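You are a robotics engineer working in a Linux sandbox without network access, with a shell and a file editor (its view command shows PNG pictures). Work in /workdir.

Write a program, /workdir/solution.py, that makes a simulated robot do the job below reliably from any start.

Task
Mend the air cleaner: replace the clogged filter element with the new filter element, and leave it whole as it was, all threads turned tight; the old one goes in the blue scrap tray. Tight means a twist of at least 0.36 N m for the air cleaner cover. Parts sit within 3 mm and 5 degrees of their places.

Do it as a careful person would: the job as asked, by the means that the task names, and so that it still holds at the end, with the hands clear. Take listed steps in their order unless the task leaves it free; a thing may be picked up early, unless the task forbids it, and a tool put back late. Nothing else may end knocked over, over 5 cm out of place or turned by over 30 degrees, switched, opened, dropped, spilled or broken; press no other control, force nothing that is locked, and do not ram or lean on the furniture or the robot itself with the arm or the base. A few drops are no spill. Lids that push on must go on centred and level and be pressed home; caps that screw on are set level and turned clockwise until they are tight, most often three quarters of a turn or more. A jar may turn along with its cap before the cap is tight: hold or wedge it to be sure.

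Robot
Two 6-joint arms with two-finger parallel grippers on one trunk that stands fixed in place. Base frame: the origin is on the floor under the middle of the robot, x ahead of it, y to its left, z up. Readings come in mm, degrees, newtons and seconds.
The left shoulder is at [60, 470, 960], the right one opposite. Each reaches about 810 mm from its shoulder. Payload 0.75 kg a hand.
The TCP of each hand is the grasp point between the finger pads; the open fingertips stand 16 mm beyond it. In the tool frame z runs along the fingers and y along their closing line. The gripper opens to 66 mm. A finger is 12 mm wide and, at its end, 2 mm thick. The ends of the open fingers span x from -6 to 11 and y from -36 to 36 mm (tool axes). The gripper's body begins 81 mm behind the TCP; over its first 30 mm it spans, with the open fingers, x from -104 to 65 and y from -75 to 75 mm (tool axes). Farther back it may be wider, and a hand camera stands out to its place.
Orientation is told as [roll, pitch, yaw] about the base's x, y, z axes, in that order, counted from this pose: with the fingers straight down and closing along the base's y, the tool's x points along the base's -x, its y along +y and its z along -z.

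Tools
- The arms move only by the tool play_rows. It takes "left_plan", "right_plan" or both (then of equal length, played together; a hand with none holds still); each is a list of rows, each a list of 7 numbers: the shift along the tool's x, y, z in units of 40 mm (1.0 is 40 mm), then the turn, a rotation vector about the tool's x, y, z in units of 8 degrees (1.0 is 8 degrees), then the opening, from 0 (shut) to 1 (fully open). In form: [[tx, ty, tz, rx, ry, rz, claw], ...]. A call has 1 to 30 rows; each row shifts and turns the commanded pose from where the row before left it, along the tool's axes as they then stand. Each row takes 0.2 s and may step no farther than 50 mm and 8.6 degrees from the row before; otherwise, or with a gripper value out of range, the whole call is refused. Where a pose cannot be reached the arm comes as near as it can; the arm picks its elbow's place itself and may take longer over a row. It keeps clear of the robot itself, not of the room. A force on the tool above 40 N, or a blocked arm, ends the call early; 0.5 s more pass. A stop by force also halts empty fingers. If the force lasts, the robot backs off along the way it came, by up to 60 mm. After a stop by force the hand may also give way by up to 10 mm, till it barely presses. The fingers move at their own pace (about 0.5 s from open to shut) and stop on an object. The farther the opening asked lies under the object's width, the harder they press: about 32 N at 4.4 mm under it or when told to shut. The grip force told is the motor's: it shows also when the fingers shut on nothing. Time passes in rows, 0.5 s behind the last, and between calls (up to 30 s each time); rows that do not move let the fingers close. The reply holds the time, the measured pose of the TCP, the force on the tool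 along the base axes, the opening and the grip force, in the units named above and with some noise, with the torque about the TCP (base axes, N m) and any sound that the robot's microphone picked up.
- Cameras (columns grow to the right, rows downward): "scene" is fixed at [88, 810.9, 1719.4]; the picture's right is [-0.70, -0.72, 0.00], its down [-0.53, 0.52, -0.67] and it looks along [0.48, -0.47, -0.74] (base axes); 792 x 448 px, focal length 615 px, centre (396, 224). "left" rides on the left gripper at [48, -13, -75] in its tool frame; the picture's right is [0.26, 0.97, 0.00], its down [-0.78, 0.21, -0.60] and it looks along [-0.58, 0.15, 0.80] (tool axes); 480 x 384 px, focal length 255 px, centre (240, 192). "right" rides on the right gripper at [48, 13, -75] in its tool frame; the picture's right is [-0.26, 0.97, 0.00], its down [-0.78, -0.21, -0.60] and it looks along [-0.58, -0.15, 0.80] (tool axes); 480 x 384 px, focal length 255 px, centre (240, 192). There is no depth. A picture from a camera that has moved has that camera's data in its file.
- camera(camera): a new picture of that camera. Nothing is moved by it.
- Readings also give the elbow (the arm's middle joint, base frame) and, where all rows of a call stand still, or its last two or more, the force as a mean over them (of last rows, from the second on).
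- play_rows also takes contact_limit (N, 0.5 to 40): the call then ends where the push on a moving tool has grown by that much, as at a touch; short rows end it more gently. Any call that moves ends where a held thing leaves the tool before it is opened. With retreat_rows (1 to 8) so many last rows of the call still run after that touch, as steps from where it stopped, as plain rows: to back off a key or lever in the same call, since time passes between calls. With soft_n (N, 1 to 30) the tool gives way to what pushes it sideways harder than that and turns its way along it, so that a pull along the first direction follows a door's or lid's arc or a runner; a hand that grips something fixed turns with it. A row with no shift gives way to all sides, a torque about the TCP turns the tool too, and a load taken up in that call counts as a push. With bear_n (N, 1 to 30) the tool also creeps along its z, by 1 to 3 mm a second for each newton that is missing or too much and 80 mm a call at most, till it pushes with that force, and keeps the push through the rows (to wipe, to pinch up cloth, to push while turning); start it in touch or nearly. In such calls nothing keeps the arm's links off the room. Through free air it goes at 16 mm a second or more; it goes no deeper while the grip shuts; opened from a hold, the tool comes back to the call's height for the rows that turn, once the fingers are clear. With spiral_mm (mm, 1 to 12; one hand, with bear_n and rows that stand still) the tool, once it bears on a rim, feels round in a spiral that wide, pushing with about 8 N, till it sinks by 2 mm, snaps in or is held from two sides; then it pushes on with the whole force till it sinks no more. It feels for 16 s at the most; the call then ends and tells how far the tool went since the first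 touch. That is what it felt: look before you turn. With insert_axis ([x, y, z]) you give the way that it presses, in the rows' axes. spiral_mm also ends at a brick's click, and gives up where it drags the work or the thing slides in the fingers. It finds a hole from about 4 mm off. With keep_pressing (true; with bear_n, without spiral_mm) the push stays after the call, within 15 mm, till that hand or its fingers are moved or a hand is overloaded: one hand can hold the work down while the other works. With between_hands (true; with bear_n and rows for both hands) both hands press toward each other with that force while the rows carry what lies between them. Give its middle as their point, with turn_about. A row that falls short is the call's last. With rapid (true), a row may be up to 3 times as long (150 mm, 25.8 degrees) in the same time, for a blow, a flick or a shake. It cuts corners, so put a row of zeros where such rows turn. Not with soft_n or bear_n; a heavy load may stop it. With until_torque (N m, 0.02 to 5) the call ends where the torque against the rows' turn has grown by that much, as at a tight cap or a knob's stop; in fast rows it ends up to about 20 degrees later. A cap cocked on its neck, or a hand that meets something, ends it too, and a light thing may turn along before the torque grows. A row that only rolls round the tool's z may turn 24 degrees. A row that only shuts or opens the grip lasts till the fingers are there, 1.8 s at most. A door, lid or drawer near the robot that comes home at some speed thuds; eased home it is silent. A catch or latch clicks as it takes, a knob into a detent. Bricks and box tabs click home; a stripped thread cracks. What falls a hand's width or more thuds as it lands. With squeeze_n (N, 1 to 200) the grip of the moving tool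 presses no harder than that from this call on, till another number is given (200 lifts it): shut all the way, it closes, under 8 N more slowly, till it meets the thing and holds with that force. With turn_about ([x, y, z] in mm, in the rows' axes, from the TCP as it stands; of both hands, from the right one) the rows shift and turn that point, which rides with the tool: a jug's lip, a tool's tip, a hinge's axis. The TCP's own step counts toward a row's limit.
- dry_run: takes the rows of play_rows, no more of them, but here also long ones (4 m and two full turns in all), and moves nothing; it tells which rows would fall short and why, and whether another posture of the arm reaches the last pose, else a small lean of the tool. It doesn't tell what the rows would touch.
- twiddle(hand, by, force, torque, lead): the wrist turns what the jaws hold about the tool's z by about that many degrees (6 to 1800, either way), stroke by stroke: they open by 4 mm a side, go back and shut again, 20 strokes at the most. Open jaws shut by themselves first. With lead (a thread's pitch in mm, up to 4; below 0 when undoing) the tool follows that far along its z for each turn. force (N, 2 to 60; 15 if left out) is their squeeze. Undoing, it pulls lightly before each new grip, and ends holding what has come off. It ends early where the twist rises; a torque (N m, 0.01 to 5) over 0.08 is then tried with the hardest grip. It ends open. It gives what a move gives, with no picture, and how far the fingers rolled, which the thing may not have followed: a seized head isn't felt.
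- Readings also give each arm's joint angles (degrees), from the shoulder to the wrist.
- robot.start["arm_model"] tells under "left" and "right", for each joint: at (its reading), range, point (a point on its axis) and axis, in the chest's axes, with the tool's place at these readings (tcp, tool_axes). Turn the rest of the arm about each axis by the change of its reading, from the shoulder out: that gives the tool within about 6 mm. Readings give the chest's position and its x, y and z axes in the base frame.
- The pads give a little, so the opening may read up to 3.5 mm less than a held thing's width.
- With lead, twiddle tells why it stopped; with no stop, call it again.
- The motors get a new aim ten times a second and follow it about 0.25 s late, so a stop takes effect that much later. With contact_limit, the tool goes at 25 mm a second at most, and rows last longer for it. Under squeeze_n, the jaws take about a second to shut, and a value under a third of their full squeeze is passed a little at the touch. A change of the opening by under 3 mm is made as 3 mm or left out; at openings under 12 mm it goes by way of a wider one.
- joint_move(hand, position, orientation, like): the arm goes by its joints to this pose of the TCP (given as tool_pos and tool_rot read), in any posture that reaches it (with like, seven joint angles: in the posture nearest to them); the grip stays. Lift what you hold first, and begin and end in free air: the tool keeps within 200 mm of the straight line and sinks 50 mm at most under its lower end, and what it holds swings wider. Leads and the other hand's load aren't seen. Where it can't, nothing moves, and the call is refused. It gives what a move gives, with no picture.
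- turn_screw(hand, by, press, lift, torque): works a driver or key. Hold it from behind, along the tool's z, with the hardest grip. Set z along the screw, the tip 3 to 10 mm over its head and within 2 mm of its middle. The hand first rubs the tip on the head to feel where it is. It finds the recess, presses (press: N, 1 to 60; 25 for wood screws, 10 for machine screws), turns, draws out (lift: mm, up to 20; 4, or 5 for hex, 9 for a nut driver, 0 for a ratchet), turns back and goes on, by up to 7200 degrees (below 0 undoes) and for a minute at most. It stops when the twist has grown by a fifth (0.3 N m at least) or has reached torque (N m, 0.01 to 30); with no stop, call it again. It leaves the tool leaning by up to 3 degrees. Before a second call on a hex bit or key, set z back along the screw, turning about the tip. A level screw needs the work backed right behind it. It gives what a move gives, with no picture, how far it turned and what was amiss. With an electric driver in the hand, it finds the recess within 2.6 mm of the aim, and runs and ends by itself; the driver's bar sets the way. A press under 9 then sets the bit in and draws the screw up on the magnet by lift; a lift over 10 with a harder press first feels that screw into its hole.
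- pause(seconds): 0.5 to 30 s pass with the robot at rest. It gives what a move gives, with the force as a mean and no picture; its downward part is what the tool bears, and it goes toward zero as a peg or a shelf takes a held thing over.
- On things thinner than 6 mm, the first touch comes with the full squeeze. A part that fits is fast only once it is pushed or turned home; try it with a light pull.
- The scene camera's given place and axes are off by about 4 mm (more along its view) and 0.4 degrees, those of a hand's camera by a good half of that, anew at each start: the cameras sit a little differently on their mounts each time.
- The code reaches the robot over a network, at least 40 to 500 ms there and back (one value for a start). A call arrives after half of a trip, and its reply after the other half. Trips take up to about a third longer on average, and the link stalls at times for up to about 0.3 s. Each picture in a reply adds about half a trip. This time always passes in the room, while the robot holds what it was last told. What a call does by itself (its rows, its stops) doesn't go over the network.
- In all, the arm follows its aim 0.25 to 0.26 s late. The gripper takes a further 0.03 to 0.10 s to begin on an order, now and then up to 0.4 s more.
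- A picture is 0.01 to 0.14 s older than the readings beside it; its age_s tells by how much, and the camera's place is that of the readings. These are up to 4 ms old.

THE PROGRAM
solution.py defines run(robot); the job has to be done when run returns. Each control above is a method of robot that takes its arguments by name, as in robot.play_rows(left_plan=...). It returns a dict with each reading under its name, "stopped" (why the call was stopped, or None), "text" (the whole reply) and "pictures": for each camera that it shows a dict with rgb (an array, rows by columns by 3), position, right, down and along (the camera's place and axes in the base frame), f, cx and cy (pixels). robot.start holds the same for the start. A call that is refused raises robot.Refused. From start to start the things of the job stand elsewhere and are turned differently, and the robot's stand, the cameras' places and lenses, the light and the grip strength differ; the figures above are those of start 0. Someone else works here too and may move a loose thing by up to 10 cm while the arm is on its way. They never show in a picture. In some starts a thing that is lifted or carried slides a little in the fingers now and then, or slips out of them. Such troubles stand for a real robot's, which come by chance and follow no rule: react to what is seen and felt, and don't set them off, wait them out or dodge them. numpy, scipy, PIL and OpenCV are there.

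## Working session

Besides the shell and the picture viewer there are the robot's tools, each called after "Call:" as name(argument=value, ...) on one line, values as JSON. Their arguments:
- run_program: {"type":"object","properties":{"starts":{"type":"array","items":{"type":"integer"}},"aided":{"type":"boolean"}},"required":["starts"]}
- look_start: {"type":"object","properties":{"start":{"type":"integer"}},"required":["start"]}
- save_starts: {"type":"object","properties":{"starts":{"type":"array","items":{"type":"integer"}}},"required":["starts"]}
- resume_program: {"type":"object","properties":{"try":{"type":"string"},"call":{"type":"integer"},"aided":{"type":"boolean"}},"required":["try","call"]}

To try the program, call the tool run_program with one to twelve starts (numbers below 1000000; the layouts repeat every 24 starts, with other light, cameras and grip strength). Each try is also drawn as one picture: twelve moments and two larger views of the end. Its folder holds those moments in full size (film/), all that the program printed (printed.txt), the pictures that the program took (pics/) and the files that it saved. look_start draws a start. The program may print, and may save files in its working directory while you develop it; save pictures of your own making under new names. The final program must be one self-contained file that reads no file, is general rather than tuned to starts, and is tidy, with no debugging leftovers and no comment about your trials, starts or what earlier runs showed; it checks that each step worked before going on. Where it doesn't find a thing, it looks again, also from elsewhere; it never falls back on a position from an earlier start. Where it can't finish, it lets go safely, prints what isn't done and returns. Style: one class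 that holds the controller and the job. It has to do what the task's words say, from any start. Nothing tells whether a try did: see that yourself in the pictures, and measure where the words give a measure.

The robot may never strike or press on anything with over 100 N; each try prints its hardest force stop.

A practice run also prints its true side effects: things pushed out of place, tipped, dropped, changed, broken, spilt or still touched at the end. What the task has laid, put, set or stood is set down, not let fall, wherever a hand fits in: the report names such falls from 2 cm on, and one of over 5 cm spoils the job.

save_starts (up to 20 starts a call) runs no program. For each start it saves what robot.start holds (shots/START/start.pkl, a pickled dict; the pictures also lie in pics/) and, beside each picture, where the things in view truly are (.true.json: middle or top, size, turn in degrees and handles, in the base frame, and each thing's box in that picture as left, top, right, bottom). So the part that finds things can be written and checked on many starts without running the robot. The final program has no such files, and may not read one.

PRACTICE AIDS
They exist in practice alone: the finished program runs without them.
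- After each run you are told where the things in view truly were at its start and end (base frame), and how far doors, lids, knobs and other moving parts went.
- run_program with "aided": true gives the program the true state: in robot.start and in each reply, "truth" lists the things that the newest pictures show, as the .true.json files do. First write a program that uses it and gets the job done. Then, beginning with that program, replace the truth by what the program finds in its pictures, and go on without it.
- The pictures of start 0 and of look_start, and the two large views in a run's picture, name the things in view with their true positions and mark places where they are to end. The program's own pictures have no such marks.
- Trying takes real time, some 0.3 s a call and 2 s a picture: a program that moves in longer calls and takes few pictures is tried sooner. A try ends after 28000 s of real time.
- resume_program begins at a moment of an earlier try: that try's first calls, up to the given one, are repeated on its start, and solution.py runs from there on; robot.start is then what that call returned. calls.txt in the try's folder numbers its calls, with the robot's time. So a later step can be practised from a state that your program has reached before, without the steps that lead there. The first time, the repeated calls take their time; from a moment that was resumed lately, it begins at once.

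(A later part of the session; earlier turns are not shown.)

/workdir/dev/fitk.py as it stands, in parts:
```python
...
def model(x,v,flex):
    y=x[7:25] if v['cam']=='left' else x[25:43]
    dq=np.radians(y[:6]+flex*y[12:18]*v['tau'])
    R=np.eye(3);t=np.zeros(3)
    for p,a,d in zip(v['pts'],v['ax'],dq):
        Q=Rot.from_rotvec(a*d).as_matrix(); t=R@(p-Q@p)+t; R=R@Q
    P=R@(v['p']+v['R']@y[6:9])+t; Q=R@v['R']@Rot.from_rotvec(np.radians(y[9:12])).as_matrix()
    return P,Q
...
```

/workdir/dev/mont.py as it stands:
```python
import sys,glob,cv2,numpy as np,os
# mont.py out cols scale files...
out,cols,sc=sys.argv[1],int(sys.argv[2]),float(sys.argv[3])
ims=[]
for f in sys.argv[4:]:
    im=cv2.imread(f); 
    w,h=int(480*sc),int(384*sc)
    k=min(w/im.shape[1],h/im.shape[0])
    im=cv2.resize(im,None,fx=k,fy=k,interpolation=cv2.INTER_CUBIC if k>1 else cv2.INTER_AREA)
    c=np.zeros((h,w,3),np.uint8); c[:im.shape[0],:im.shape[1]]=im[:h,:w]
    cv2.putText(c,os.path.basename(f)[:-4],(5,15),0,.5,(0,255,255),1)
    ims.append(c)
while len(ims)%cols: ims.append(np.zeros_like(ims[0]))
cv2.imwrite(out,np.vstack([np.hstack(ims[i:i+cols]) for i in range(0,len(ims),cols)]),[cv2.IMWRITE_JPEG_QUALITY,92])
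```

View /workdir/dev/a.jpg

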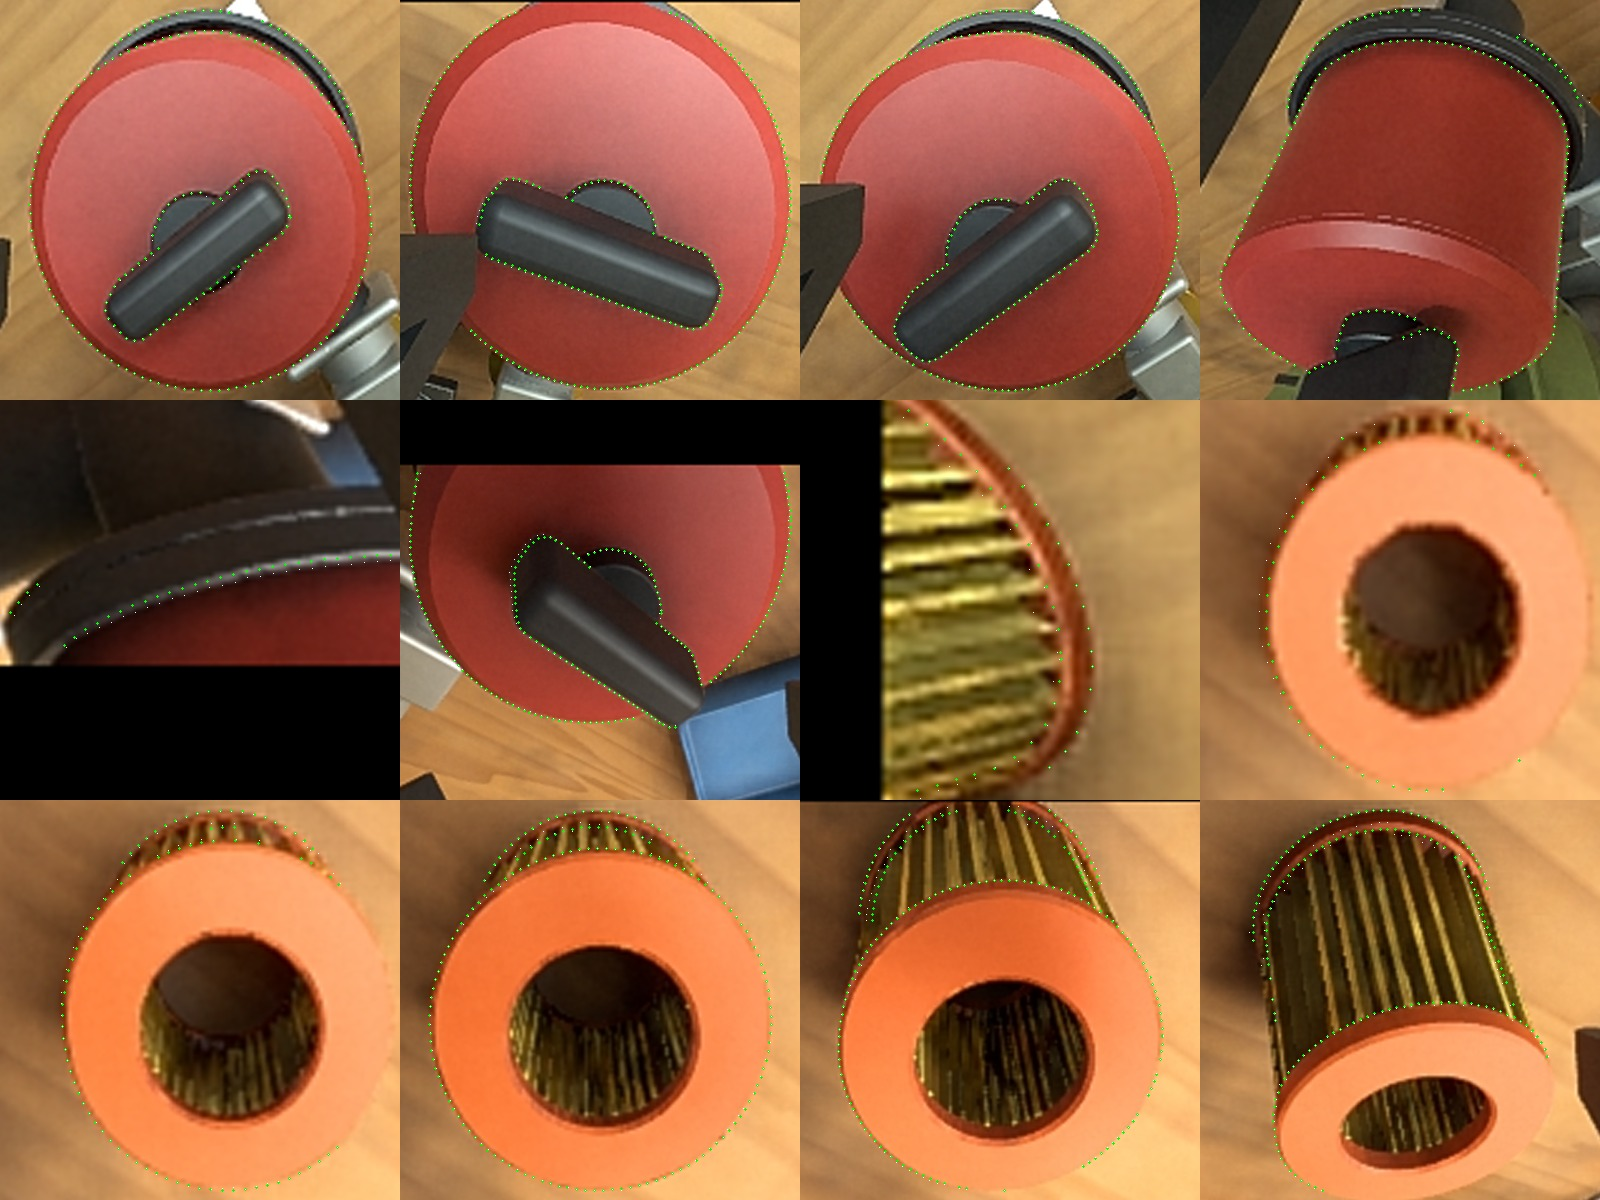

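```bash
cd /workdir; cat > dev/core0.py <<'E'
import pickle, numpy as np, cv2
from scipy.spatial.transform import Rotation as Rot
np.set_printoptions(precision=1, suppress=True, linewidth=200)
DOWN=np.diag([-1.,1,-1])
def spin(v): return Rot.from_rotvec(v,degrees=True).as_matrix()
def angle(R): return Rot.from_matrix(R).as_rotvec(degrees=True)
class X:
    def __init__(s,robot):
        s.r=robot; s.now=robot.start; s.log=[]; s.out=open('out.txt','w')
        s.model=pickle.loads(AM)
        s.off={'left':np.array([-1.09,0.03,-0.27,1.1,3.75,1.42]),'right':np.array([0.41,-0.26,0.34,0.78,0.95,1.99])}
        s.sh={h:np.array(s.model[h]['point'][1])+[0,0,960] for h in s.off}
        s.cmd={h:s.read(h) for h in s.off}
        s.claw={h:0 if s.now[h+'_finger_force']>3 else min(1,s.now[h+'_gripper_width']/66) for h in s.off}
    def say(s,*a): print(*a,file=s.out,flush=True)
    def read(s,h): return np.array(s.now[h+'_tool_pos']),Rot.from_euler('xyz',s.now[h+'_tool_rot'],degrees=True).as_matrix()@DOWN
    def fk(s,h,q):
        m=s.model[h]; R=np.eye(3); t=np.array([0,0,960.])
        for k,v in zip((0,1,3,4,5,6),q):
            a=np.array(m['axis'][k]); p=np.array(m['point'][k]); Q=spin(a/np.linalg.norm(a)*(v-m['at'][k]))
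            t=R@(p-Q@p)+t; R=R@Q
        return R,t
    def skew(s,h,q):
        (A,a),(B,b)=s.fk(h,q+s.off[h]),s.fk(h,q); D=A@B.T
        return D,a-D@b
    def ik(s,h,p,R):
        w=p-200*R[:,2]-s.sh[h]; az=np.degrees(np.arctan2(w[1],w[0])); d=np.linalg.norm(w); el=np.degrees(np.arcsin(w[2]/d))
        up=el+np.degrees(np.arccos(np.clip((305.94**2+d*d-300**2)/(2*305.94*d),-1,1)))
        fo=el-np.degrees(np.arccos(np.clip((300**2+d*d-305.94**2)/(600*d),-1,1)))
        M=(spin([0,0,az])@spin([0,-fo,0])).T@R@DOWN@spin([0,90,0])
        a,b,c=Rot.from_matrix(M).as_euler('XYX',degrees=True)
        if abs(a)>90: a,b,c=a-np.sign(a)*180,-b,c-np.sign(c)*180
        sg=-1 if h=='left' else 1
        return np.array([sg*az,78.69-up,up-fo+11.31,sg*a,b,sg*c])
    def tool(s,h):
        D,d=s.skew(h,np.delete(s.now[h+'_joint angles'],2)); p,R=s.read(h)
        return D@p+d,D@R
    def frame(s,h,p):
        d=p-s.sh[h]; return spin([0,0,np.degrees(np.arctan2(d[1],d[0]))])
    def pose(s,h,p,side,lean,roll): return s.frame(h,p)@Rot.from_euler('XYZ',[side,-lean,roll],degrees=True).as_matrix()@DOWN
    def angles(s,h,p,R): return Rot.from_matrix(s.frame(h,p).T@R@DOWN).as_euler('XYZ',degrees=True)*[1,-1,1]
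    def rec(s,tag,o,h=None):
        if 'left_tool_pos' in o: s.now=o
        s.log.append((tag,h,dict(o),dict(s.cmd)))
        if h:
            p,R=s.tool(h)
            s.say(len(s.log),tag,h[0],'t',o['clock'],'at',p,s.angles(h,p,R),'lag',s.read(h)[0]-s.cmd[h][0],'F',o[h+'_wrist_force'],'T',o[h+'_wrist_torque'],'w',o[h+'_gripper_width'],o[h+'_finger_force'],o['stopped'] or '',*[l for l in o['text'].split('\n') if not l.startswith(('left','right','clock','chest'))])
        return o
    def save(s): pickle.dump(s.log,open('log.pkl','wb'))
    def drive(s,h,p,R,step=30,turn=8,hold=0,tag='go',**kw):
        p0,Ra=s.cmd[h]; a0,a1=s.angles(h,p0,Ra),s.angles(h,p,R)
        n=int(max(1,np.ceil(np.linalg.norm(p-p0)/step),np.ceil((np.abs(a1-a0).sum()+np.linalg.norm(angle(s.frame(h,p).T@s.frame(h,p0)))*1.3)/turn)))
        path=[(p0,Ra)]+[(p0+(p-p0)*t,s.pose(h,p0+(p-p0)*t,*(a0+(a1-a0)*t))) for t in np.arange(1,n+1)/n]+[(p,R)]*hold
        rows=[[*map(float,A.T@(b-a)/40),*map(float,angle(A.T@B)/8),s.claw[h]] for (a,A),(b,B) in zip(path,path[1:])]
        s.cmd[h]=(p,R)
        for i in range(0,len(rows),30):
            o=s.r.play_rows(**{h+'_plan':rows[i:i+30]},**kw)
            if o['stopped']: s.now=o; s.cmd[h]=s.read(h); break
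        return s.rec(tag,o,h)
    def aim(s,h,p,R):
        D,d=s.skew(h,s.ik(h,p,R)-s.off[h]); return D.T@(p-d),D.T@R
    def go(s,h,p,ang,**k):
        p=np.array(p,float); R=s.pose(h,p,*ang)
        if np.linalg.norm(p-200*R[:,2]-s.sh[h])>600: s.say('REACH',p)
        return s.drive(h,*s.aim(h,p,R),**k)
    def settle(s,h,p,ang,tol=.7,ztol=1.5,n=8):
        p=np.array(p,float); R=s.pose(h,p,*ang)
        for i in range(n):
            a,A=s.tool(h); e=p-a; w=angle(R@A.T)
            if np.linalg.norm(e[:2])<tol and abs(e[2])<ztol and np.linalg.norm(w)<.7: break
            s.drive(h,s.cmd[h][0]+.7*e,spin(.7*w)@s.cmd[h][1],tag='settle')
    def shift(s,h,d,**k): return s.drive(h,s.cmd[h][0]+d,s.cmd[h][1],**k)
    def roll(s,h,deg,turn=12,tag='roll',**kw):
        n=int(np.ceil(abs(deg)/turn)); p,R=s.cmd[h]; s.cmd[h]=(p,R@spin([0,0,-deg]))
        o=s.r.play_rows(**{h+'_plan':[[0,0,0,0,0,-deg/n/8,s.claw[h]]]*n},**kw)
        if o['stopped']: s.now=o; s.cmd[h]=(p,R@spin([0,0,angle(R.T@s.read(h)[1])[2]]))
        return s.rec(tag,o,h)
    def grip(s,h,c,**k): s.claw[h]=c; return s.shift(h,0,tag='grip',**k)
    def cam(s,c): return s.rec('cam',s.r.camera(camera=c))
E
python3 - <<'E' >> dev/core0.py
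import pickle
print('AM=',pickle.dumps(pickle.load(open('/workdir/shots/1/start.pkl','rb'))['arm_model']))
E
cat > dev/t.py <<'E'
import sys;sys.path.insert(0,'dev')
from core0 import *
class Rb: start=pickle.load(open('shots/1/start.pkl','rb'))
x=X(Rb)
L=pickle.load(open('runs/004_start1/log.pkl','rb'))
for tag,h,o,cmd in L[::7]:
    if h: x.now=o; print(h,x.ik(h,*x.read(h)),o[h+'_joint angles'],x.angles(h,*x.read(h)))
E
python3 dev/t.py; rm -f out.txt
cat dev/core0.py > solution.py; cat >> solution.py <<'E'
def run(robot):
    x=X(robot); c=np.array([364,42,855.8]); h='left'
    x.go('right',[280,-300,1050],[0,10,0])
    az=np.degrees(np.arctan2(*(c-x.sh[h])[1::-1])); r0=-90-az
    for a in 'left','right':
        for w in (1,.75,.5,.25,0): x.grip(a,w); x.cam(a)
    x.claw[h]=.7
    x.go(h,c+[0,0,140],[0,0,r0]); x.cam(h)
    x.go(h,c+[0,0,115],[0,0,r0]); x.settle(h,c+[0,0,112],[0,0,r0],ztol=5); x.cam(h)
    x.shift(h,[0,0,(c+[0,0,94]-x.tool(h)[0])[2]],step=5); x.settle(h,c+[0,0,90],[0,0,r0]); x.cam(h)
    x.grip(h,0); x.cam(h)
    for k in range(3):
        for d in ((5,5,10,25,45,90) if k==0 else (90,90)): x.roll(h,d)
        x.cam(h)
        x.shift(h,[0,0,10],step=5,tag='pull'); x.shift(h,[0,0,-10],step=5)
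        x.grip(h,1); x.roll(h,-180,turn=20); x.settle(h,c+[0,0,91+k],[0,0,r0]); x.cam(h); x.grip(h,0)
    x.save()
E
```

```text
left [54.2 39.2 49.  -0.2 93.1 -0. ] [54.1, 39.3, 0.0, 48.9, -0.2, 93.2, -0.1] [ 0.2 -1.3 -0.1]
left [ 54.2  38.5  49.5  -0.1  93.1 143.1] [54.2, 38.7, 0.0, 49.4, -0.1, 93.2, 143.0] [  0.1  -1.2 143. ]
left [54.2 39.7 43.5 -0.2 98.1  0.1] [54.2, 39.8, 0.0, 43.4, -0.1, 98.2, 0.1] [ 0.2 -1.3  0.1]
left [ 42.1  16.8  98.7   0.2  64.4 -30.1] [42.1, 16.9, 0.0, 98.6, 0.1, 64.5, -30.1] [ -0.2   0.1 -29.9]
left [ 15.8 -19.9 104.2   0.6  96.6  15.9] [15.8, -19.9, 0.0, 104.1, 0.6, 96.7, 15.8] [-0.6 -0.9 16.3]
right [ 51.9  16.6 114.3   0.3  48.4  39.9] [51.9, 16.7, 0.0, 114.3, 0.3, 48.4, 39.8] [  0.2   0.7 -40.1]
right [58.3 27.1 64.5  0.3 68.8 -0.3] [58.3, 27.2, 0.0, 64.3, 0.3, 68.9, -0.4] [ 0.3 19.6  0.2]
right [56.5 23.7 77.7  0.1 78.8  0.2] [56.5, 23.9, 0.0, 77.5, 0.2, 78.8, 0.1] [ 0.1 -0.2 -0.2]
```

Call:
run_program(starts=[1], aided=true)

```text
start 1: the program ran to its end; ended at 75 s after 77 calls; force stops 0; side effects: intake cover is still touched; picture: runs/006_start1/film.png
truly, at the start (base frame, mm): new filter element middle [288.0, -180.0, 771.0], turned -71.0 degrees; air cleaner cover middle [370.0, 40.0, 900.0], turned -90.0 degrees; intake scrap top [454.0, 310.0, 744.0], turned -120.0 degrees; blue scrap tray middle [454.0, 310.0, 755.0], turned -120.0 degrees
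truly, at the end (base frame, mm): new filter element middle [288.0, -180.0, 771.0], turned -71.0 degrees; air cleaner cover middle [370.0, 40.0, 902.0], turned 89.0 degrees; intake scrap top [454.0, 310.0, 744.0], turned -120.0 degrees; blue scrap tray middle [454.0, 310.0, 755.0], turned -120.0 degrees
```

```bash
cd /workdir; tail -n +12 $(ls -d runs/* | tail -1)/out.txt
```

```text
22 go l t 18.8 at [363.8  43.8 998. ] [  0.2  -0.3 -35.3] lag [-0.2  1.8  2.1] F [-7.9, 13.1, -4.6] T [-0.13, -0.17, 0.03] w 46.5 0.0 
24 go l t 19.8 at [365.5  41.5 973.7] [  0.2  -0.2 -35.3] lag [ 1.5 -0.5  2.8] F [4.2, -5.9, 3.7] T [0.15, 0.03, 0.02] w 46.5 0.0 
25 settle l t 20.6 at [364.9  42.2 966. ] [  0.1  -0.5 -35.3] lag [ 1.9 -0.2 -0.8] F [5.3, -7.7, 2.9] T [0.2, 0.08, 0.0] w 46.5 0.0 
26 settle l t 21.4 at [364.4  43.  958.9] [  0.2  -0.7 -35.5] lag [ 2.1  0.8 -9.2] F [7.7, -12.1, 0.5] T [0.09, 0.06, 0.02] w 46.5 0.0 
27 settle l t 22.3 at [363.3  42.6 959.7] [ -0.1  -0.8 -35.5] lag [  1.2   1.1 -14.7] F [2.1, -2.4, -4.9] T [-0.12, -0.13, -0.02] w 46.5 0.0 
28 settle l t 23.1 at [363.6  42.4 964.7] [  0.   -0.7 -35.4] lag [  1.1   1.4 -15.4] F [0.7, 0.2, -5.5] T [-0.22, -0.03, -0.01] w 46.5 0.1 
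30 go l t 24.5 at [364.7  40.9 956.7] [  0.1   0.2 -35.4] lag [ 2.1 -0.2 -8.3] F [9.8, -14.2, 2.4] T [0.12, 0.17, 0.0] w 46.5 0.1 
31 settle l t 25.3 at [363.6  41.8 946.6] [  0.   -0.  -35.4] lag [  1.4   0.  -10.8] F [10.6, -15.0, 0.4] T [0.13, 0.11, -0.01] w 46.5 0.0 
33 grip l t 26.6 at [363.7  42.  946.6] [  0.1   0.  -35.4] lag [  1.5   0.2 -10.8] F [4.9, -7.5, -0.2] T [-0.16, -0.06, -0.01] w 11.2 33.0 
35 roll l t 27.6 at [363.7  42.  946.7] [  0.1  -0.  -31.2] lag [  1.5   0.2 -10.7] F [6.6, -8.6, -0.7] T [0.09, -0.01, -0.09] w 11.2 33.0 
36 roll l t 28.4 at [363.7  42.  946.7] [  0.1   0.  -26.1] lag [  1.5   0.2 -10.7] F [6.5, -8.5, 0.2] T [0.06, -0.02, -0.08] w 11.2 33.5 
37 roll l t 29.2 at [363.7  42.  946.7] [  0.    0.1 -16.4] lag [  1.5   0.2 -10.7] F [6.8, -11.1, 0.2] T [0.16, -0.1, -0.05] w 11.2 33.1 
38 roll l t 30.4 at [363.7  42.  946.8] [0.1 0.1 8.9] lag [  1.5   0.2 -10.6] F [6.9, -9.9, -0.8] T [0.1, -0.15, -0.08] w 11.2 32.7 
39 roll l t 31.9 at [363.6  41.9 946.9] [ 0.   0.1 53.8] lag [  1.4   0.1 -10.5] F [5.7, -8.3, -0.6] T [0.06, -0.12, -0.05] w 11.2 32.7 
40 roll l t 34.1 at [363.9  41.8 947.1] [  0.1   0.2 143.8] lag [  1.7   0.  -10.3] F [6.6, -9.2, -0.4] T [0.13, -0.02, -0.07] w 11.2 33.4 
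42 pull l t 35.3 at [363.5  42.  947.3] [ -0.   -0.2 144. ] lag [  1.3   0.2 -20.1] F [-2.3, 6.3, -21.8] T [-0.36, -0.39, -0.11] w 11.2 33.0 
43 go l t 36.4 at [364.1  41.7 947.1] [  0.  -0. 144.] lag [  1.9  -0.1 -10.3] F [9.3, -13.2, -0.2] T [0.31, 0.07, 0.0] w 11.2 32.9 
44 grip l t 37.6 at [364.1  41.7 946.8] [ -0.    0.1 144.4] lag [  1.9  -0.1 -10.6] F [4.4, -7.3, -1.4] T [-0.19, -0.13, -0.01] w 66.1 0.0 
45 roll l t 40.0 at [363.9  41.8 947. ] [  0.    0.  -34.9] lag [  1.7   0.  -10.4] F [8.7, -11.1, 1.0] T [-0.02, 0.0, -0.03] w 66.1 0.1 
47 grip l t 41.4 at [364.1  42.  947.1] [ -0.    0.1 -35.5] lag [  1.9   0.2 -10.3] F [7.2, -12.1, 0.7] T [0.08, 0.06, -0.02] w 11.2 32.9 
48 roll l t 43.6 at [364.   42.  947.4] [ 0.   0.1 53.9] lag [  1.8   0.2 -10. ] F [6.8, -8.9, -0.2] T [0.07, -0.23, -0.07] w 11.2 32.8 
49 roll l t 45.9 at [363.9  41.9 947.6] [  0.    0.3 144.1] lag [ 1.8  0.1 -9.8] F [6.7, -10.1, -0.2] T [0.08, -0.02, -0.04] w 11.2 33.0 
51 pull l t 47.1 at [363.5  42.1 947.9] [  0.1   0.  144.2] lag [  1.3   0.3 -19.5] F [-3.9, 6.5, -22.4] T [-0.39, -0.29, -0.06] w 11.2 32.8 
52 go l t 48.1 at [364.   41.8 947.7] [  0.1   0.2 144.2] lag [ 1.8  0.  -9.7] F [11.1, -15.0, 2.8] T [0.33, 0.21, -0.02] w 11.2 32.8 
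53 grip l t 49.3 at [364.   41.9 947.9] [  0.1   0.2 144.6] lag [ 1.8  0.1 -9.5] F [7.5, -10.6, 0.3] T [-0.01, -0.04, 0.06] w 66.1 0.0 
54 roll l t 51.8 at [363.2  41.8 947.7] [ -0.1   0.2 -34.9] lag [ 1.   0.  -9.7] F [7.2, -11.1, 0.2] T [0.0, -0.09, -0.02] w 66.1 0.0 
55 settle l t 52.6 at [363.2  41.8 947.8] [ -0.1   0.2 -35.4] lag [ 0.5 -0.1 -9.7] F [9.1, -12.3, 1.1] T [0.02, -0.05, 0.01] w 66.1 0.1 
56 settle l t 53.4 at [363.  42. 948.] [ -0.1   0.2 -35.4] lag [-0.2 -0.1 -9.5] F [2.0, -5.3, -2.7] T [-0.14, -0.16, 0.02] w 66.1 0.1 
57 settle l t 54.2 at [363.4  43.4 948.7] [  0.2  -0.  -35.6] lag [-0.5  1.4 -8.7] F [-3.3, 3.7, -4.5] T [-0.18, -0.06, -0.01] w 66.1 0.1 
58 settle l t 55.1 at [364.5  42.3 952. ] [  0.1   0.3 -35.7] lag [ 0.1  1.3 -4.6] F [-6.0, 7.5, -3.3] T [-0.11, -0.17, 0.03] w 66.1 0.1 
59 settle l t 55.9 at [364.7  42.  952.3] [  0.2   0.4 -35.3] lag [ 0.7  1.2 -1.4] F [-2.3, 4.0, -0.6] T [0.09, 0.0, 0.0] w 66.1 0.1 
60 settle l t 56.8 at [364.2  41.8 953.3] [  0.1   0.4 -35.2] lag [0.7 1.  2.8] F [-1.0, 2.3, 1.6] T [0.21, 0.06, 0.0] w 66.1 0.1 
61 settle l t 57.6 at [363.6  41.2 950.4] [ -0.2   0.2 -35.5] lag [0.2 0.3 3.7] F [-6.2, 7.6, -2.0] T [-0.13, -0.16, 0.01] w 66.1 0.1 
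62 settle l t 58.4 at [363.7  41.  950.3] [ -0.2   0.2 -35.5] lag [-0.  -0.5  5.4] F [-1.4, 1.2, 3.0] T [0.19, 0.1, 0.01] w 66.1 0.0 
64 grip l t 59.8 at [364.   40.5 949.9] [ -0.1   0.4 -35.5] lag [ 0.3 -1.   5. ] F [-4.0, 6.0, 1.4] T [-0.26, -0.08, -0.03] w 11.2 33.1 
65 roll l t 62.0 at [365.6  41.9 950.1] [ 0.   0.3 53.6] lag [1.9 0.4 5.2] F [-2.7, 4.3, 3.5] T [-0.11, -0.24, -0.07] w 11.2 33.1 
66 roll l t 64.3 at [364.2  43.  950.1] [  0.  -0. 144.] lag [0.6 1.5 5.2] F [-5.2, 9.6, 4.5] T [-0.18, -0.09, -0.08] w 11.2 32.6 
68 pull l t 65.5 at [364.   43.1 950.2] [  0.   -0.5 144. ] lag [ 0.4  1.6 -4.8] F [-7.3, 12.7, -7.6] T [-0.32, -0.26, -0.07] w 11.2 33.2 
69 go l t 66.5 at [364.3  42.9 950.1] [  0.1  -0.1 144.1] lag [0.7 1.4 5.2] F [3.3, -4.2, 12.1] T [0.38, 0.25, -0.09] w 11.2 33.2 
70 grip l t 67.7 at [364.1  41.5 947.1] [ -0.2   0.1 144.7] lag [0.4 0.  2.2] F [2.5, -3.7, 3.3] T [0.11, 0.16, -0.01] w 66.1 0.0 
71 roll l t 70.1 at [364.7  42.5 945.4] [ -0.   -0.1 -34.9] lag [1.  1.  0.4] F [-1.1, 2.0, 1.6] T [0.0, 0.1, -0.02] w 66.1 0.0 
72 settle l t 71.0 at [363.6  42.7 945.9] [ -0.2  -0.4 -35.5] lag [ 0.3  1.7 -1.5] F [-3.0, 5.1, -1.6] T [0.16, 0.02, 0.01] w 66.1 0.2 
73 settle l t 71.8 at [363.6  42.5 946.1] [ -0.2  -0.4 -35.6] lag [ 0.1  2.  -3.3] F [-5.3, 8.8, -3.4] T [-0.13, -0.16, 0.02] w 66.1 0.0 
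74 settle l t 72.7 at [364.2  42.7 946.6] [  0.2  -0.3 -35.7] lag [ 0.4  2.5 -4.6] F [-3.8, 6.5, -2.9] T [-0.1, 0.03, -0.02] w 66.1 0.1 
75 settle l t 73.5 at [364.5  42.  947.5] [  0.2  -0.1 -35.7] lag [ 0.8  2.2 -5.3] F [-4.5, 7.0, -4.4] T [-0.11, -0.09, -0.02] w 66.1 0.1 
77 grip l t 74.9 at [364.1  41.5 947.5] [  0.2  -0.  -35.6] lag [ 0.4  1.7 -5.2] F [1.0, -2.0, -0.1] T [0.05, 0.1, -0.01] w 11.2 33.2 
```

```bash
cd /workdir; cat dev/core0.py > solution.py; cat >> solution.py <<'E'
def run(robot):
    x=X(robot); c=np.array([364,42,855.8]); h='left'
    x.go('right',[300,-130,960],[0,30,0]); x.cam('right')
    for k in range(10):
        x.roll(h,180)
        z=x.tool(h)[0][2]
        x.shift(h,[0,0,14],step=5,tag='pull')
        if x.tool(h)[0][2]>z+3: break
        x.shift(h,[0,0,-13.3],step=5)
        x.grip(h,1); x.roll(h,-180,turn=20); x.grip(h,0)
    x.cam(h); x.cam('right')
    if k<9:
        for i in range(4):
            x.shift(h,[0,0,17],step=5); x.cam('right')
        x.cam(h); x.cam('scene')
    x.save()
E
```

```text
(no output)
```

Call:
resume_program(try="runs/006_start1", call=77, aided=true)

```text
start 1: the program ran to its end; ended at 133 s after 40 calls; force stops 0; side effects: intake cover is still touched; picture: runs/007_start1/film.png
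truly, at the start (base frame, mm): new filter element middle [288.0, -180.0, 771.0], turned -71.0 degrees; air cleaner cover middle [370.0, 40.0, 900.0], turned -90.0 degrees; intake scrap top [454.0, 310.0, 744.0], turned -120.0 degrees; blue scrap tray middle [454.0, 310.0, 755.0], turned -120.0 degrees
truly, at the end (base frame, mm): new filter element middle [288.0, -180.0, 771.0], turned -71.0 degrees; air cleaner cover middle [371.0, 39.0, 991.0], turned -91.0 degrees; clogged filter element middle [370.0, 40.0, 883.0], turned -90.0 degrees; intake scrap top [454.0, 310.0, 744.0], turned -120.0 degrees; blue scrap tray middle [454.0, 310.0, 755.0], turned -120.0 degrees
```

```bash
cd /workdir; R=$(ls -d runs/* | tail -1); cut -c1-200 $R/out.txt; python3 dev/mont.py dev/a.jpg 3 1.1 $(ls $R/pics/*.png | tail -9)
```

```text
1 go r t 76.9 at [ 300.2 -131.8  963. ] [-0.2 29.8  0.4] lag [ 0.3 -1.8  3. ] F [-1.9, -1.6, 1.4] T [-0.13, 0.07, 0.01] w 0.0 25.9 
3 roll l t 80.7 at [364.1  41.9 948.1] [  0.2  -0.1 143.9] lag [0.1 0.4 0.4] F [-2.3, 4.7, 0.1] T [-0.03, -0.26, -0.07] w 11.2 32.6 
4 pull l t 82.0 at [363.8  42.1 948.6] [  0.1  -1.  144.3] lag [ -0.2   0.6 -13.3] F [-7.6, 11.4, -21.3] T [-0.33, -0.44, -0.05] w 11.2 32.9 
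5 go l t 83.2 at [364.3  41.8 948.4] [  0.1  -0.5 144.3] lag [ 0.3  0.3 -0.1] F [5.6, -8.9, 5.7] T [0.45, 0.12, -0.04] w 11.2 32.5 
6 grip l t 84.4 at [365.5  40.  947.1] [  0.1   0.2 144.7] lag [ 1.5 -1.5 -1.3] F [2.7, -3.8, -0.4] T [-0.14, -0.14, 0.0] w 66.1 0.1 
7 roll l t 87.0 at [364.   41.5 946.6] [ -0.   -0.2 -35.1] lag [ 0.   0.  -1.9] F [0.3, 0.2, -3.0] T [-0.14, -0.12, 0.0] w 66.1 0.1 
8 grip l t 88.2 at [364.   41.6 946.8] [  0.   -0.3 -35.1] lag [ 0.   0.1 -1.7] F [-0.1, 1.3, 0.3] T [-0.05, -0.12, -0.02] w 11.2 33.4 
9 roll l t 91.8 at [364.2  42.1 946.9] [ -0.   -0.4 144.2] lag [ 0.2  0.6 -1.6] F [3.4, -4.2, 3.8] T [0.0, 0.23, -0.08] w 11.2 33.4 
10 pull l t 93.0 at [363.7  42.2 947.5] [  0.1  -1.  144.4] lag [ -0.3   0.7 -15.1] F [-7.3, 10.6, -24.1] T [-0.39, -0.3, -0.09] w 11.2 32.4 
11 go l t 94.3 at [364.3  41.9 947.3] [  0.2  -0.5 144.3] lag [ 0.3  0.4 -1.9] F [6.5, -8.9, 4.6] T [0.39, 0.21, -0.06] w 11.2 33.4 
12 grip l t 95.5 at [364.8  40.8 947.8] [  0.2  -0.2 144.6] lag [ 0.8 -0.7 -1.3] F [-3.3, 6.0, -3.4] T [-0.14, -0.13, 0.02] w 66.1 0.2 
13 roll l t 98.0 at [364.3  40.7 948.4] [ -0.   -0.1 -34.8] lag [ 0.3 -0.8 -0.8] F [-2.8, 5.0, -3.6] T [-0.15, -0.16, -0.02] w 66.1 0.1 
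14 grip l t 99.2 at [364.3  40.4 948.4] [ -0.1  -0.  -35.2] lag [ 0.3 -1.1 -0.7] F [2.3, -4.2, -0.6] T [0.1, 0.08, 0.01] w 11.2 33.4 
15 roll l t 102.8 at [364.6  43.  948.8] [ -0.1  -0.6 143.8] lag [ 0.6  1.5 -0.4] F [-2.5, 3.8, 1.7] T [-0.28, -0.11, -0.1] w 11.2 33.3 
16 pull l t 104.0 at [364.   43.3 949.2] [ -0.   -1.3 144. ] lag [  0.1   1.8 -14.2] F [-8.6, 14.6, -23.4] T [-0.38, -0.29, -0.07] w 11.2 32.9 
17 go l t 105.2 at [364.5  43.  948.9] [  0.1  -0.8 144. ] lag [ 0.6  1.5 -1.1] F [4.1, -6.5, 6.4] T [0.42, 0.2, -0.08] w 11.2 32.7 
18 grip l t 106.5 at [366.3  40.2 948.1] [  0.1   0.2 144.6] lag [ 2.3 -1.3 -1.7] F [7.9, -11.3, 2.2] T [0.1, 0.12, -0.01] w 66.1 0.0 
19 roll l t 108.9 at [365.7  40.2 948. ] [ -0.1   0.1 -35. ] lag [ 1.7 -1.4 -1.8] F [6.1, -9.9, 1.2] T [0.15, 0.02, -0.01] w 66.1 0.2 
20 grip l t 110.1 at [364.2  40.9 948.3] [ -0.2  -0.2 -35.1] lag [ 0.2 -0.6 -1.6] F [2.6, -4.9, 0.7] T [0.16, 0.13, -0.02] w 11.2 33.0 
21 roll l t 113.8 at [364.5  42.5 948.8] [ -0.1  -0.6 143.9] lag [ 0.5  1.  -1.1] F [4.4, -4.6, 4.3] T [-0.07, -0.08, -0.08] w 11.2 32.9 
22 pull l t 115.0 at [364.   42.8 949.3] [ -0.1  -1.2 143.9] lag [  0.    1.3 -14.8] F [-10.1, 13.2, -24.2] T [-0.33, -0.39, -0.07] w 11.2 32.5 
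23 go l t 116.2 at [364.4  42.5 949. ] [ -0.   -0.8 144. ] lag [ 0.5  1.  -1.7] F [5.4, -7.9, 5.1] T [0.4, 0.12, -0.03] w 11.2 33.3 
24 grip l t 117.5 at [365.9  40.5 949. ] [ -0.   -0.1 144.5] lag [ 1.9 -1.  -1.5] F [4.9, -6.7, 0.4] T [0.14, 0.18, 0.02] w 66.1 0.1 
25 roll l t 119.9 at [365.8  41.3 950.2] [  0.1  -0.3 -35.1] lag [ 1.8 -0.2 -0.4] F [-0.9, 2.7, -1.9] T [0.09, 0.07, -0.01] w 66.1 0.1 
26 grip l t 121.1 at [364.3  40.3 950.3] [  0.   -0.2 -35.4] lag [ 0.3 -1.2 -0.3] F [0.7, -2.4, 0.4] T [-0.09, -0.1, -0.01] w 11.2 33.2 
27 roll l t 124.8 at [364.4  42.6 950.5] [ -0.1  -0.6 144.1] lag [ 0.5  1.1 -0.2] F [-1.7, 1.6, 0.4] T [0.26, 0.03, -0.02] w 11.2 32.8 
28 pull l t 126.1 at [365.3  41.4 961.9] [ -0.1  -0.2 144.3] lag [ 1.4 -0.1 -2.7] F [-4.2, 5.5, -5.5] T [-0.18, -0.12, -0.01] w 11.2 33.3 
31 go l t 127.9 at [365.2  41.6 979.5] [ -0.1  -0.1 144.3] lag [ 1.3  0.  -2. ] F [-4.3, 7.4, -5.3] T [-0.2, -0.05, 0.0] w 11.2 32.9 
33 go l t 129.5 at [364.5  42.4 999.7] [ -0.1   0.3 144.3] lag [0.7 0.7 1.2] F [-6.0, 10.0, -5.8] T [-0.19, -0.08, -0.02] w 11.2 32.8 
35 go l t 131.1 at [ 364.5   42.2 1020.6] [ -0.1   0.6 144.3] lag [0.7 0.5 5.2] F [-8.9, 14.4, -6.7] T [-0.16, -0.06, -0.02] w 11.2 33.2 
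37 go l t 132.7 at [ 363.9   42.9 1037.7] [ -0.1   0.8 144.2] lag [0.1 1.1 5.4] F [-9.7, 14.4, -7.7] T [-0.17, -0.07, 0.0] w 11.2 33.0 
```

View /workdir/dev/a.jpg

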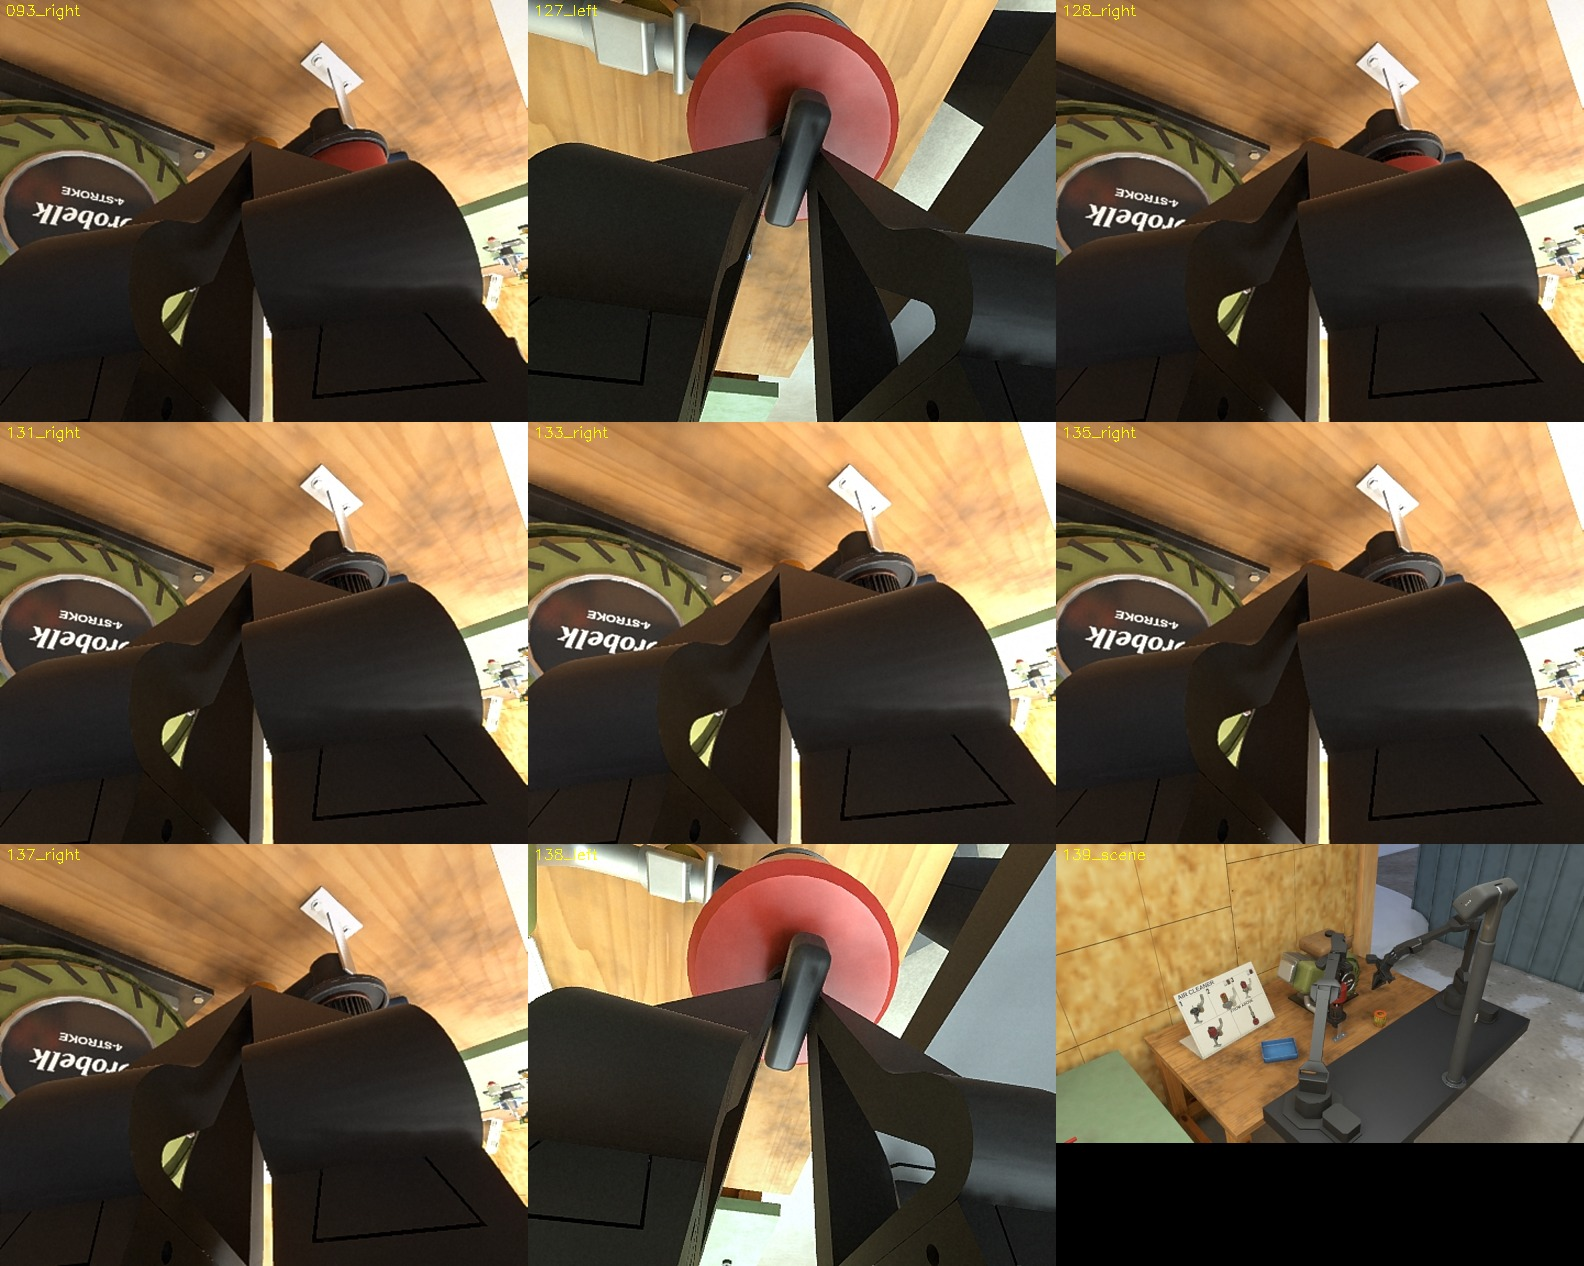

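```bash
cd /workdir; cat dev/core0.py > solution.py; cat >> solution.py <<'E'
def run(robot):
    x=X(robot); c=np.array([364,42,855.8]); h='left'
    x.claw['right']=1
    x.go('right',[300,-130,940],[0,20,0]); x.cam('right')
    x.go(h,[320,440,1020],[0,0,90])
    x.go(h,[320,440,860],[0,0,90]); x.cam(h)
    for i in range(8): x.shift(h,[0,0,-5],step=2.5)
    x.cam(h)
    x.grip(h,.7); x.shift(h,[0,0,60]); x.cam(h)
    x.claw[h]=1
    x.go(h,[320,400,1000],[0,0,0])
    x.go('right',[335,-40,940],[0,15,0]); x.cam('right')
    x.go('right',[345,-10,960],[0,15,0]); x.cam('right')
    x.go('right',[335,-40,900],[0,35,0]); x.cam('right')
    x.go('right',[280,-180,950],[0,15,0]); x.cam('right')
    x.go(h,c+[0,0,140],[0,0,0]); x.cam(h)
    x.go(h,c+[0,0,100],[0,0,0]); x.settle(h,c+[0,0,95],[0,0,0],ztol=6); x.cam(h)
    x.shift(h,[0,0,(c+[0,0,50]-x.tool(h)[0])[2]],step=5); x.settle(h,c+[0,0,46],[0,0,0],ztol=5); x.cam(h)
    x.grip(h,0,squeeze_n=15); x.cam(h)
    for i in range(5): x.shift(h,[0,0,17],step=5)
    x.cam(h); x.cam('right')
    x.go(h,[450,310,980],[0,0,0]); x.cam(h)
    x.go('right',[335,-40,940],[0,15,0]); x.cam('right')
    x.go('right',[355,10,960],[0,15,0]); x.cam('right')
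    x.go('right',[335,-30,900],[0,35,0]); x.cam('right')
    x.go('right',[340,-20,880],[0,45,0]); x.cam('right')
    x.save()
E
```

```text
(no output)
```

Call:
resume_program(try="runs/007_start1", call=116, aided=true)

```text
start 1: the program ran to its end; ended at 188 s after 54 calls; force stops 0; side effects: intake clogged is still touched; picture: runs/008_start1/film.png
truly, at the start (base frame, mm): new filter element middle [288.0, -180.0, 771.0], turned -71.0 degrees; air cleaner cover middle [370.0, 40.0, 900.0], turned -90.0 degrees; intake scrap top [454.0, 310.0, 744.0], turned -120.0 degrees; blue scrap tray middle [454.0, 310.0, 755.0], turned -120.0 degrees
truly, at the end (base frame, mm): new filter element middle [288.0, -180.0, 771.0], turned -71.0 degrees; air cleaner cover middle [330.0, 432.0, 784.0], turned -97.0 degrees; clogged filter element middle [458.0, 307.0, 952.0], turned -57.0 degrees; intake scrap top [454.0, 310.0, 744.0], turned -120.0 degrees; blue scrap tray middle [454.0, 310.0, 755.0], turned -120.0 degrees; air cleaner leaflet middle [752.0, 377.0, 873.0], turned -85.0 degrees
```

```bash
cd /workdir; tail -3 runs/007_start1/calls.txt; R=$(ls -d runs/* | tail -1); cut -c1-200 $R/out.txt; python3 dev/mont.py dev/a.jpg 4 .9 $(ls $R/pics/*.png | tail -16)
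```

```text
115 132.8 s camera
116 133.0 s camera
117 133.2 s camera
1 go r t 134.1 at [ 299.8 -131.3  939.3] [-0.2 20.2  0.1] lag [-0.2 -1.3 -0.7] F [-4.1, -5.1, -1.3] T [0.18, -0.06, -0.01] w 66.1 0.0 
3 go l t 137.9 at [ 320.3  438.4 1017.9] [-0.8 -0.5 90.3] lag [ 0.2 -1.5 -2.3] F [7.3, -0.3, 1.0] T [0.0, -0.15, -0.01] w 11.2 33.4 
4 go l t 139.7 at [320.7 436.4 861.7] [-0.8  0.3 91. ] lag [ 0.6 -3.5  1.7] F [1.6, -0.5, 2.7] T [0.06, 0.07, -0.02] w 11.2 32.9 
6 go l t 141.0 at [319.9 436.6 856.8] [-0.8  0.4 90.9] lag [-0.2 -3.3  1.8] F [1.6, -0.1, 3.7] T [0.09, 0.19, -0.02] w 11.2 32.9 
7 go l t 142.1 at [320.2 436.7 851.6] [-0.8  0.4 90.9] lag [ 0.  -3.3  1.7] F [0.7, -0.5, 4.0] T [0.1, 0.17, -0.05] w 11.2 33.2 
8 go l t 143.1 at [320.6 436.4 847.1] [-0.8  0.3 90.9] lag [ 0.4 -3.6  2.2] F [0.7, -0.3, 3.0] T [0.1, 0.21, -0.01] w 11.2 33.0 
9 go l t 144.1 at [321.  436.6 843. ] [-0.8  0.4 90.9] lag [ 0.8 -3.5  3.1] F [2.0, -0.5, 3.0] T [0.06, 0.2, -0.03] w 11.2 33.2 
10 go l t 145.1 at [321.4 436.5 837.6] [-0.8  0.4 90.9] lag [ 1.1 -3.6  2.7] F [2.1, 0.3, 3.0] T [0.1, 0.2, 0.0] w 11.2 33.1 
11 go l t 146.2 at [321.  436.6 832.4] [-0.8  0.4 90.8] lag [ 0.7 -3.6  2.6] F [1.6, -0.8, 4.8] T [0.17, 0.21, -0.02] w 11.2 32.4 
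12 go l t 147.2 at [322.3 435.5 830.9] [-0.9  0.7 91. ] lag [ 2.  -4.7  6.1] F [-1.5, 0.0, 22.6] T [-0.06, 0.56, 0.02] w 11.2 33.0 
13 go l t 148.2 at [322.4 435.7 827.9] [-0.9  1.  90.9] lag [ 2.1 -4.6  8.2] F [-9.3, 0.2, 31.8] T [-0.02, 0.57, -0.01] w 11.5 32.7 
15 grip l t 149.5 at [322.4 436.6 821.3] [-0.6  0.7 90.7] lag [ 2.1 -3.8  1.6] F [1.4, -0.9, 1.2] T [-0.03, -0.08, 0.05] w 46.2 0.1 
16 go l t 150.5 at [316.2 436.9 874.6] [-0.9 -1.  90.7] lag [-3.8 -2.7 -5.7] F [0.3, -0.1, -5.2] T [-0.1, -0.16, 0.05] w 46.2 0.1 
18 go l t 154.1 at [316.5 401.  994.2] [-0.9 -0.9  0.5] lag [-3.5  1.3 -6.1] F [0.1, -0.2, -5.1] T [-0.04, -0.12, -0.01] w 66.1 0.2 
19 go r t 155.6 at [335.2 -43.6 937.5] [-0.1 15.   0.2] lag [ 0.2 -3.6 -2.5] F [-4.8, -8.6, -1.0] T [0.11, -0.13, 0.03] w 66.1 0.1 
21 go r t 156.8 at [344.2 -12.3 957.5] [-0.3 14.9 -0.1] lag [-0.8 -2.2 -2.5] F [-6.3, -9.8, -2.6] T [0.19, -0.02, -0.01] w 66.1 0.0 
23 go r t 158.2 at [335.  -37.9 889.6] [-0.4 33.4  0.1] lag [ -0.1   2.2 -10.5] F [5.2, 8.5, -3.9] T [-0.04, 0.02, 0.01] w 66.1 0.0 
25 go r t 160.2 at [ 280.  -176.6  946.9] [-0.2 14.9 -0.2] lag [ 0.   3.5 -3.1] F [5.1, 5.6, -1.3] T [0.22, -0.06, -0.03] w 66.1 0.1 
27 go l t 163.6 at [362.   43.2 995.1] [-0.2 -0.1  0.3] lag [-2.   1.3 -0.8] F [-8.5, 11.1, -4.8] T [-0.16, -0.01, -0.02] w 66.1 0.0 
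29 go l t 164.8 at [365.1  40.6 960. ] [-0.1  0.3  0.3] lag [ 1.  -1.3  4.2] F [1.1, -2.6, 3.3] T [0.07, 0.16, -0.01] w 66.1 0.1 
30 settle l t 165.6 at [364.6  41.1 953.1] [0.  0.1 0.2] lag [ 1.3 -1.8  3.7] F [0.8, -2.1, 3.2] T [0.11, 0.14, 0.04] w 66.1 0.1 
31 settle l t 166.4 at [364.   41.9 949.4] [ 0.  -0.1  0.2] lag [ 1.2 -1.6  1.6] F [3.7, -3.0, 2.0] T [0.14, 0.17, 0.03] w 66.1 0.1 
33 go l t 169.1 at [363.4  43.1 910.4] [0.  0.2 0.1] lag [ 0.4 -0.3  6.2] F [1.0, -1.1, 4.7] T [0.08, 0.13, 0.01] w 66.1 0.0 
34 settle l t 169.9 at [364.   42.  904.1] [0.  0.2 0.1] lag [ 0.5 -0.6  5.9] F [0.2, -2.0, 3.7] T [0.11, 0.18, 0.05] w 66.1 0.1 
36 grip l t 171.5 at [364.3  42.1 903.3] [ 0.1  0.2 -0.1] lag [ 0.8 -0.5  5.2] F [-1.7, 0.4, 4.3] T [-0.09, 0.13, -0.01] w 56.3 13.0 
38 go l t 173.1 at [361.9  45.2 910. ] [ 0.1 -1.2  0.1] lag [-1.4  2.6 -5.5] F [-4.0, 7.3, -3.4] T [-0.21, -0.07, -0.01] w 56.3 12.6 
39 go l t 174.5 at [362.2  44.8 922.5] [ 0.1 -1.6 -0. ] lag [ -1.1   2.2 -10. ] F [-2.1, 4.5, -4.3] T [-0.17, -0.05, -0.01] w 56.3 13.0 
40 go l t 175.9 at [361.7  45.1 934.7] [ 0.1 -2.  -0. ] lag [ -1.5   2.4 -14.9] F [-1.0, 1.2, -5.3] T [-0.18, -0.07, 0.0] w 56.3 12.9 
41 go l t 177.5 at [362.1  44.4 952. ] [ 0.2 -2.  -0.1] lag [ -1.1   1.7 -14.6] F [0.4, -1.2, -5.6] T [-0.18, -0.09, -0.01] w 56.3 13.0 
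42 go l t 178.9 at [362.1  44.2 971. ] [ 0.2 -1.8 -0. ] lag [ -1.1   1.4 -12.6] F [-0.9, 1.3, -5.1] T [-0.19, -0.08, 0.01] w 56.3 12.6 
45 go l t 181.9 at [449.1 310.  974. ] [-0.4 -1.2  0.1] lag [-0.9  0.1 -6.3] F [11.5, -5.1, -0.2] T [0.07, 0.13, -0.02] w 56.3 12.6 
47 go r t 183.9 at [334.1 -42.8 940.3] [-0.2 14.9 -0. ] lag [-0.9 -2.7  0.3] F [-5.9, -8.1, -1.1] T [0.18, -0.13, 0.03] w 66.1 0.1 
49 go r t 185.1 at [355.7   7.9 959.3] [-0.1 14.8  0.1] lag [ 0.6 -2.1 -0.7] F [-5.5, -10.3, -2.0] T [0.07, -0.1, -0.01] w 66.1 0.1 
51 go r t 186.6 at [333.6 -28.1 891.6] [-0.4 33.6 -0.3] lag [-1.4  2.  -8.5] F [4.8, 8.0, -3.7] T [-0.02, 0.02, 0.03] w 66.1 0.1 
53 go r t 187.8 at [342.5 -19.5 884.7] [-0.5 45.1 -0.6] lag [2.3 0.6 4.7] F [0.2, 0.7, 2.9] T [-0.09, 0.08, -0.04] w 66.1 0.0 
```

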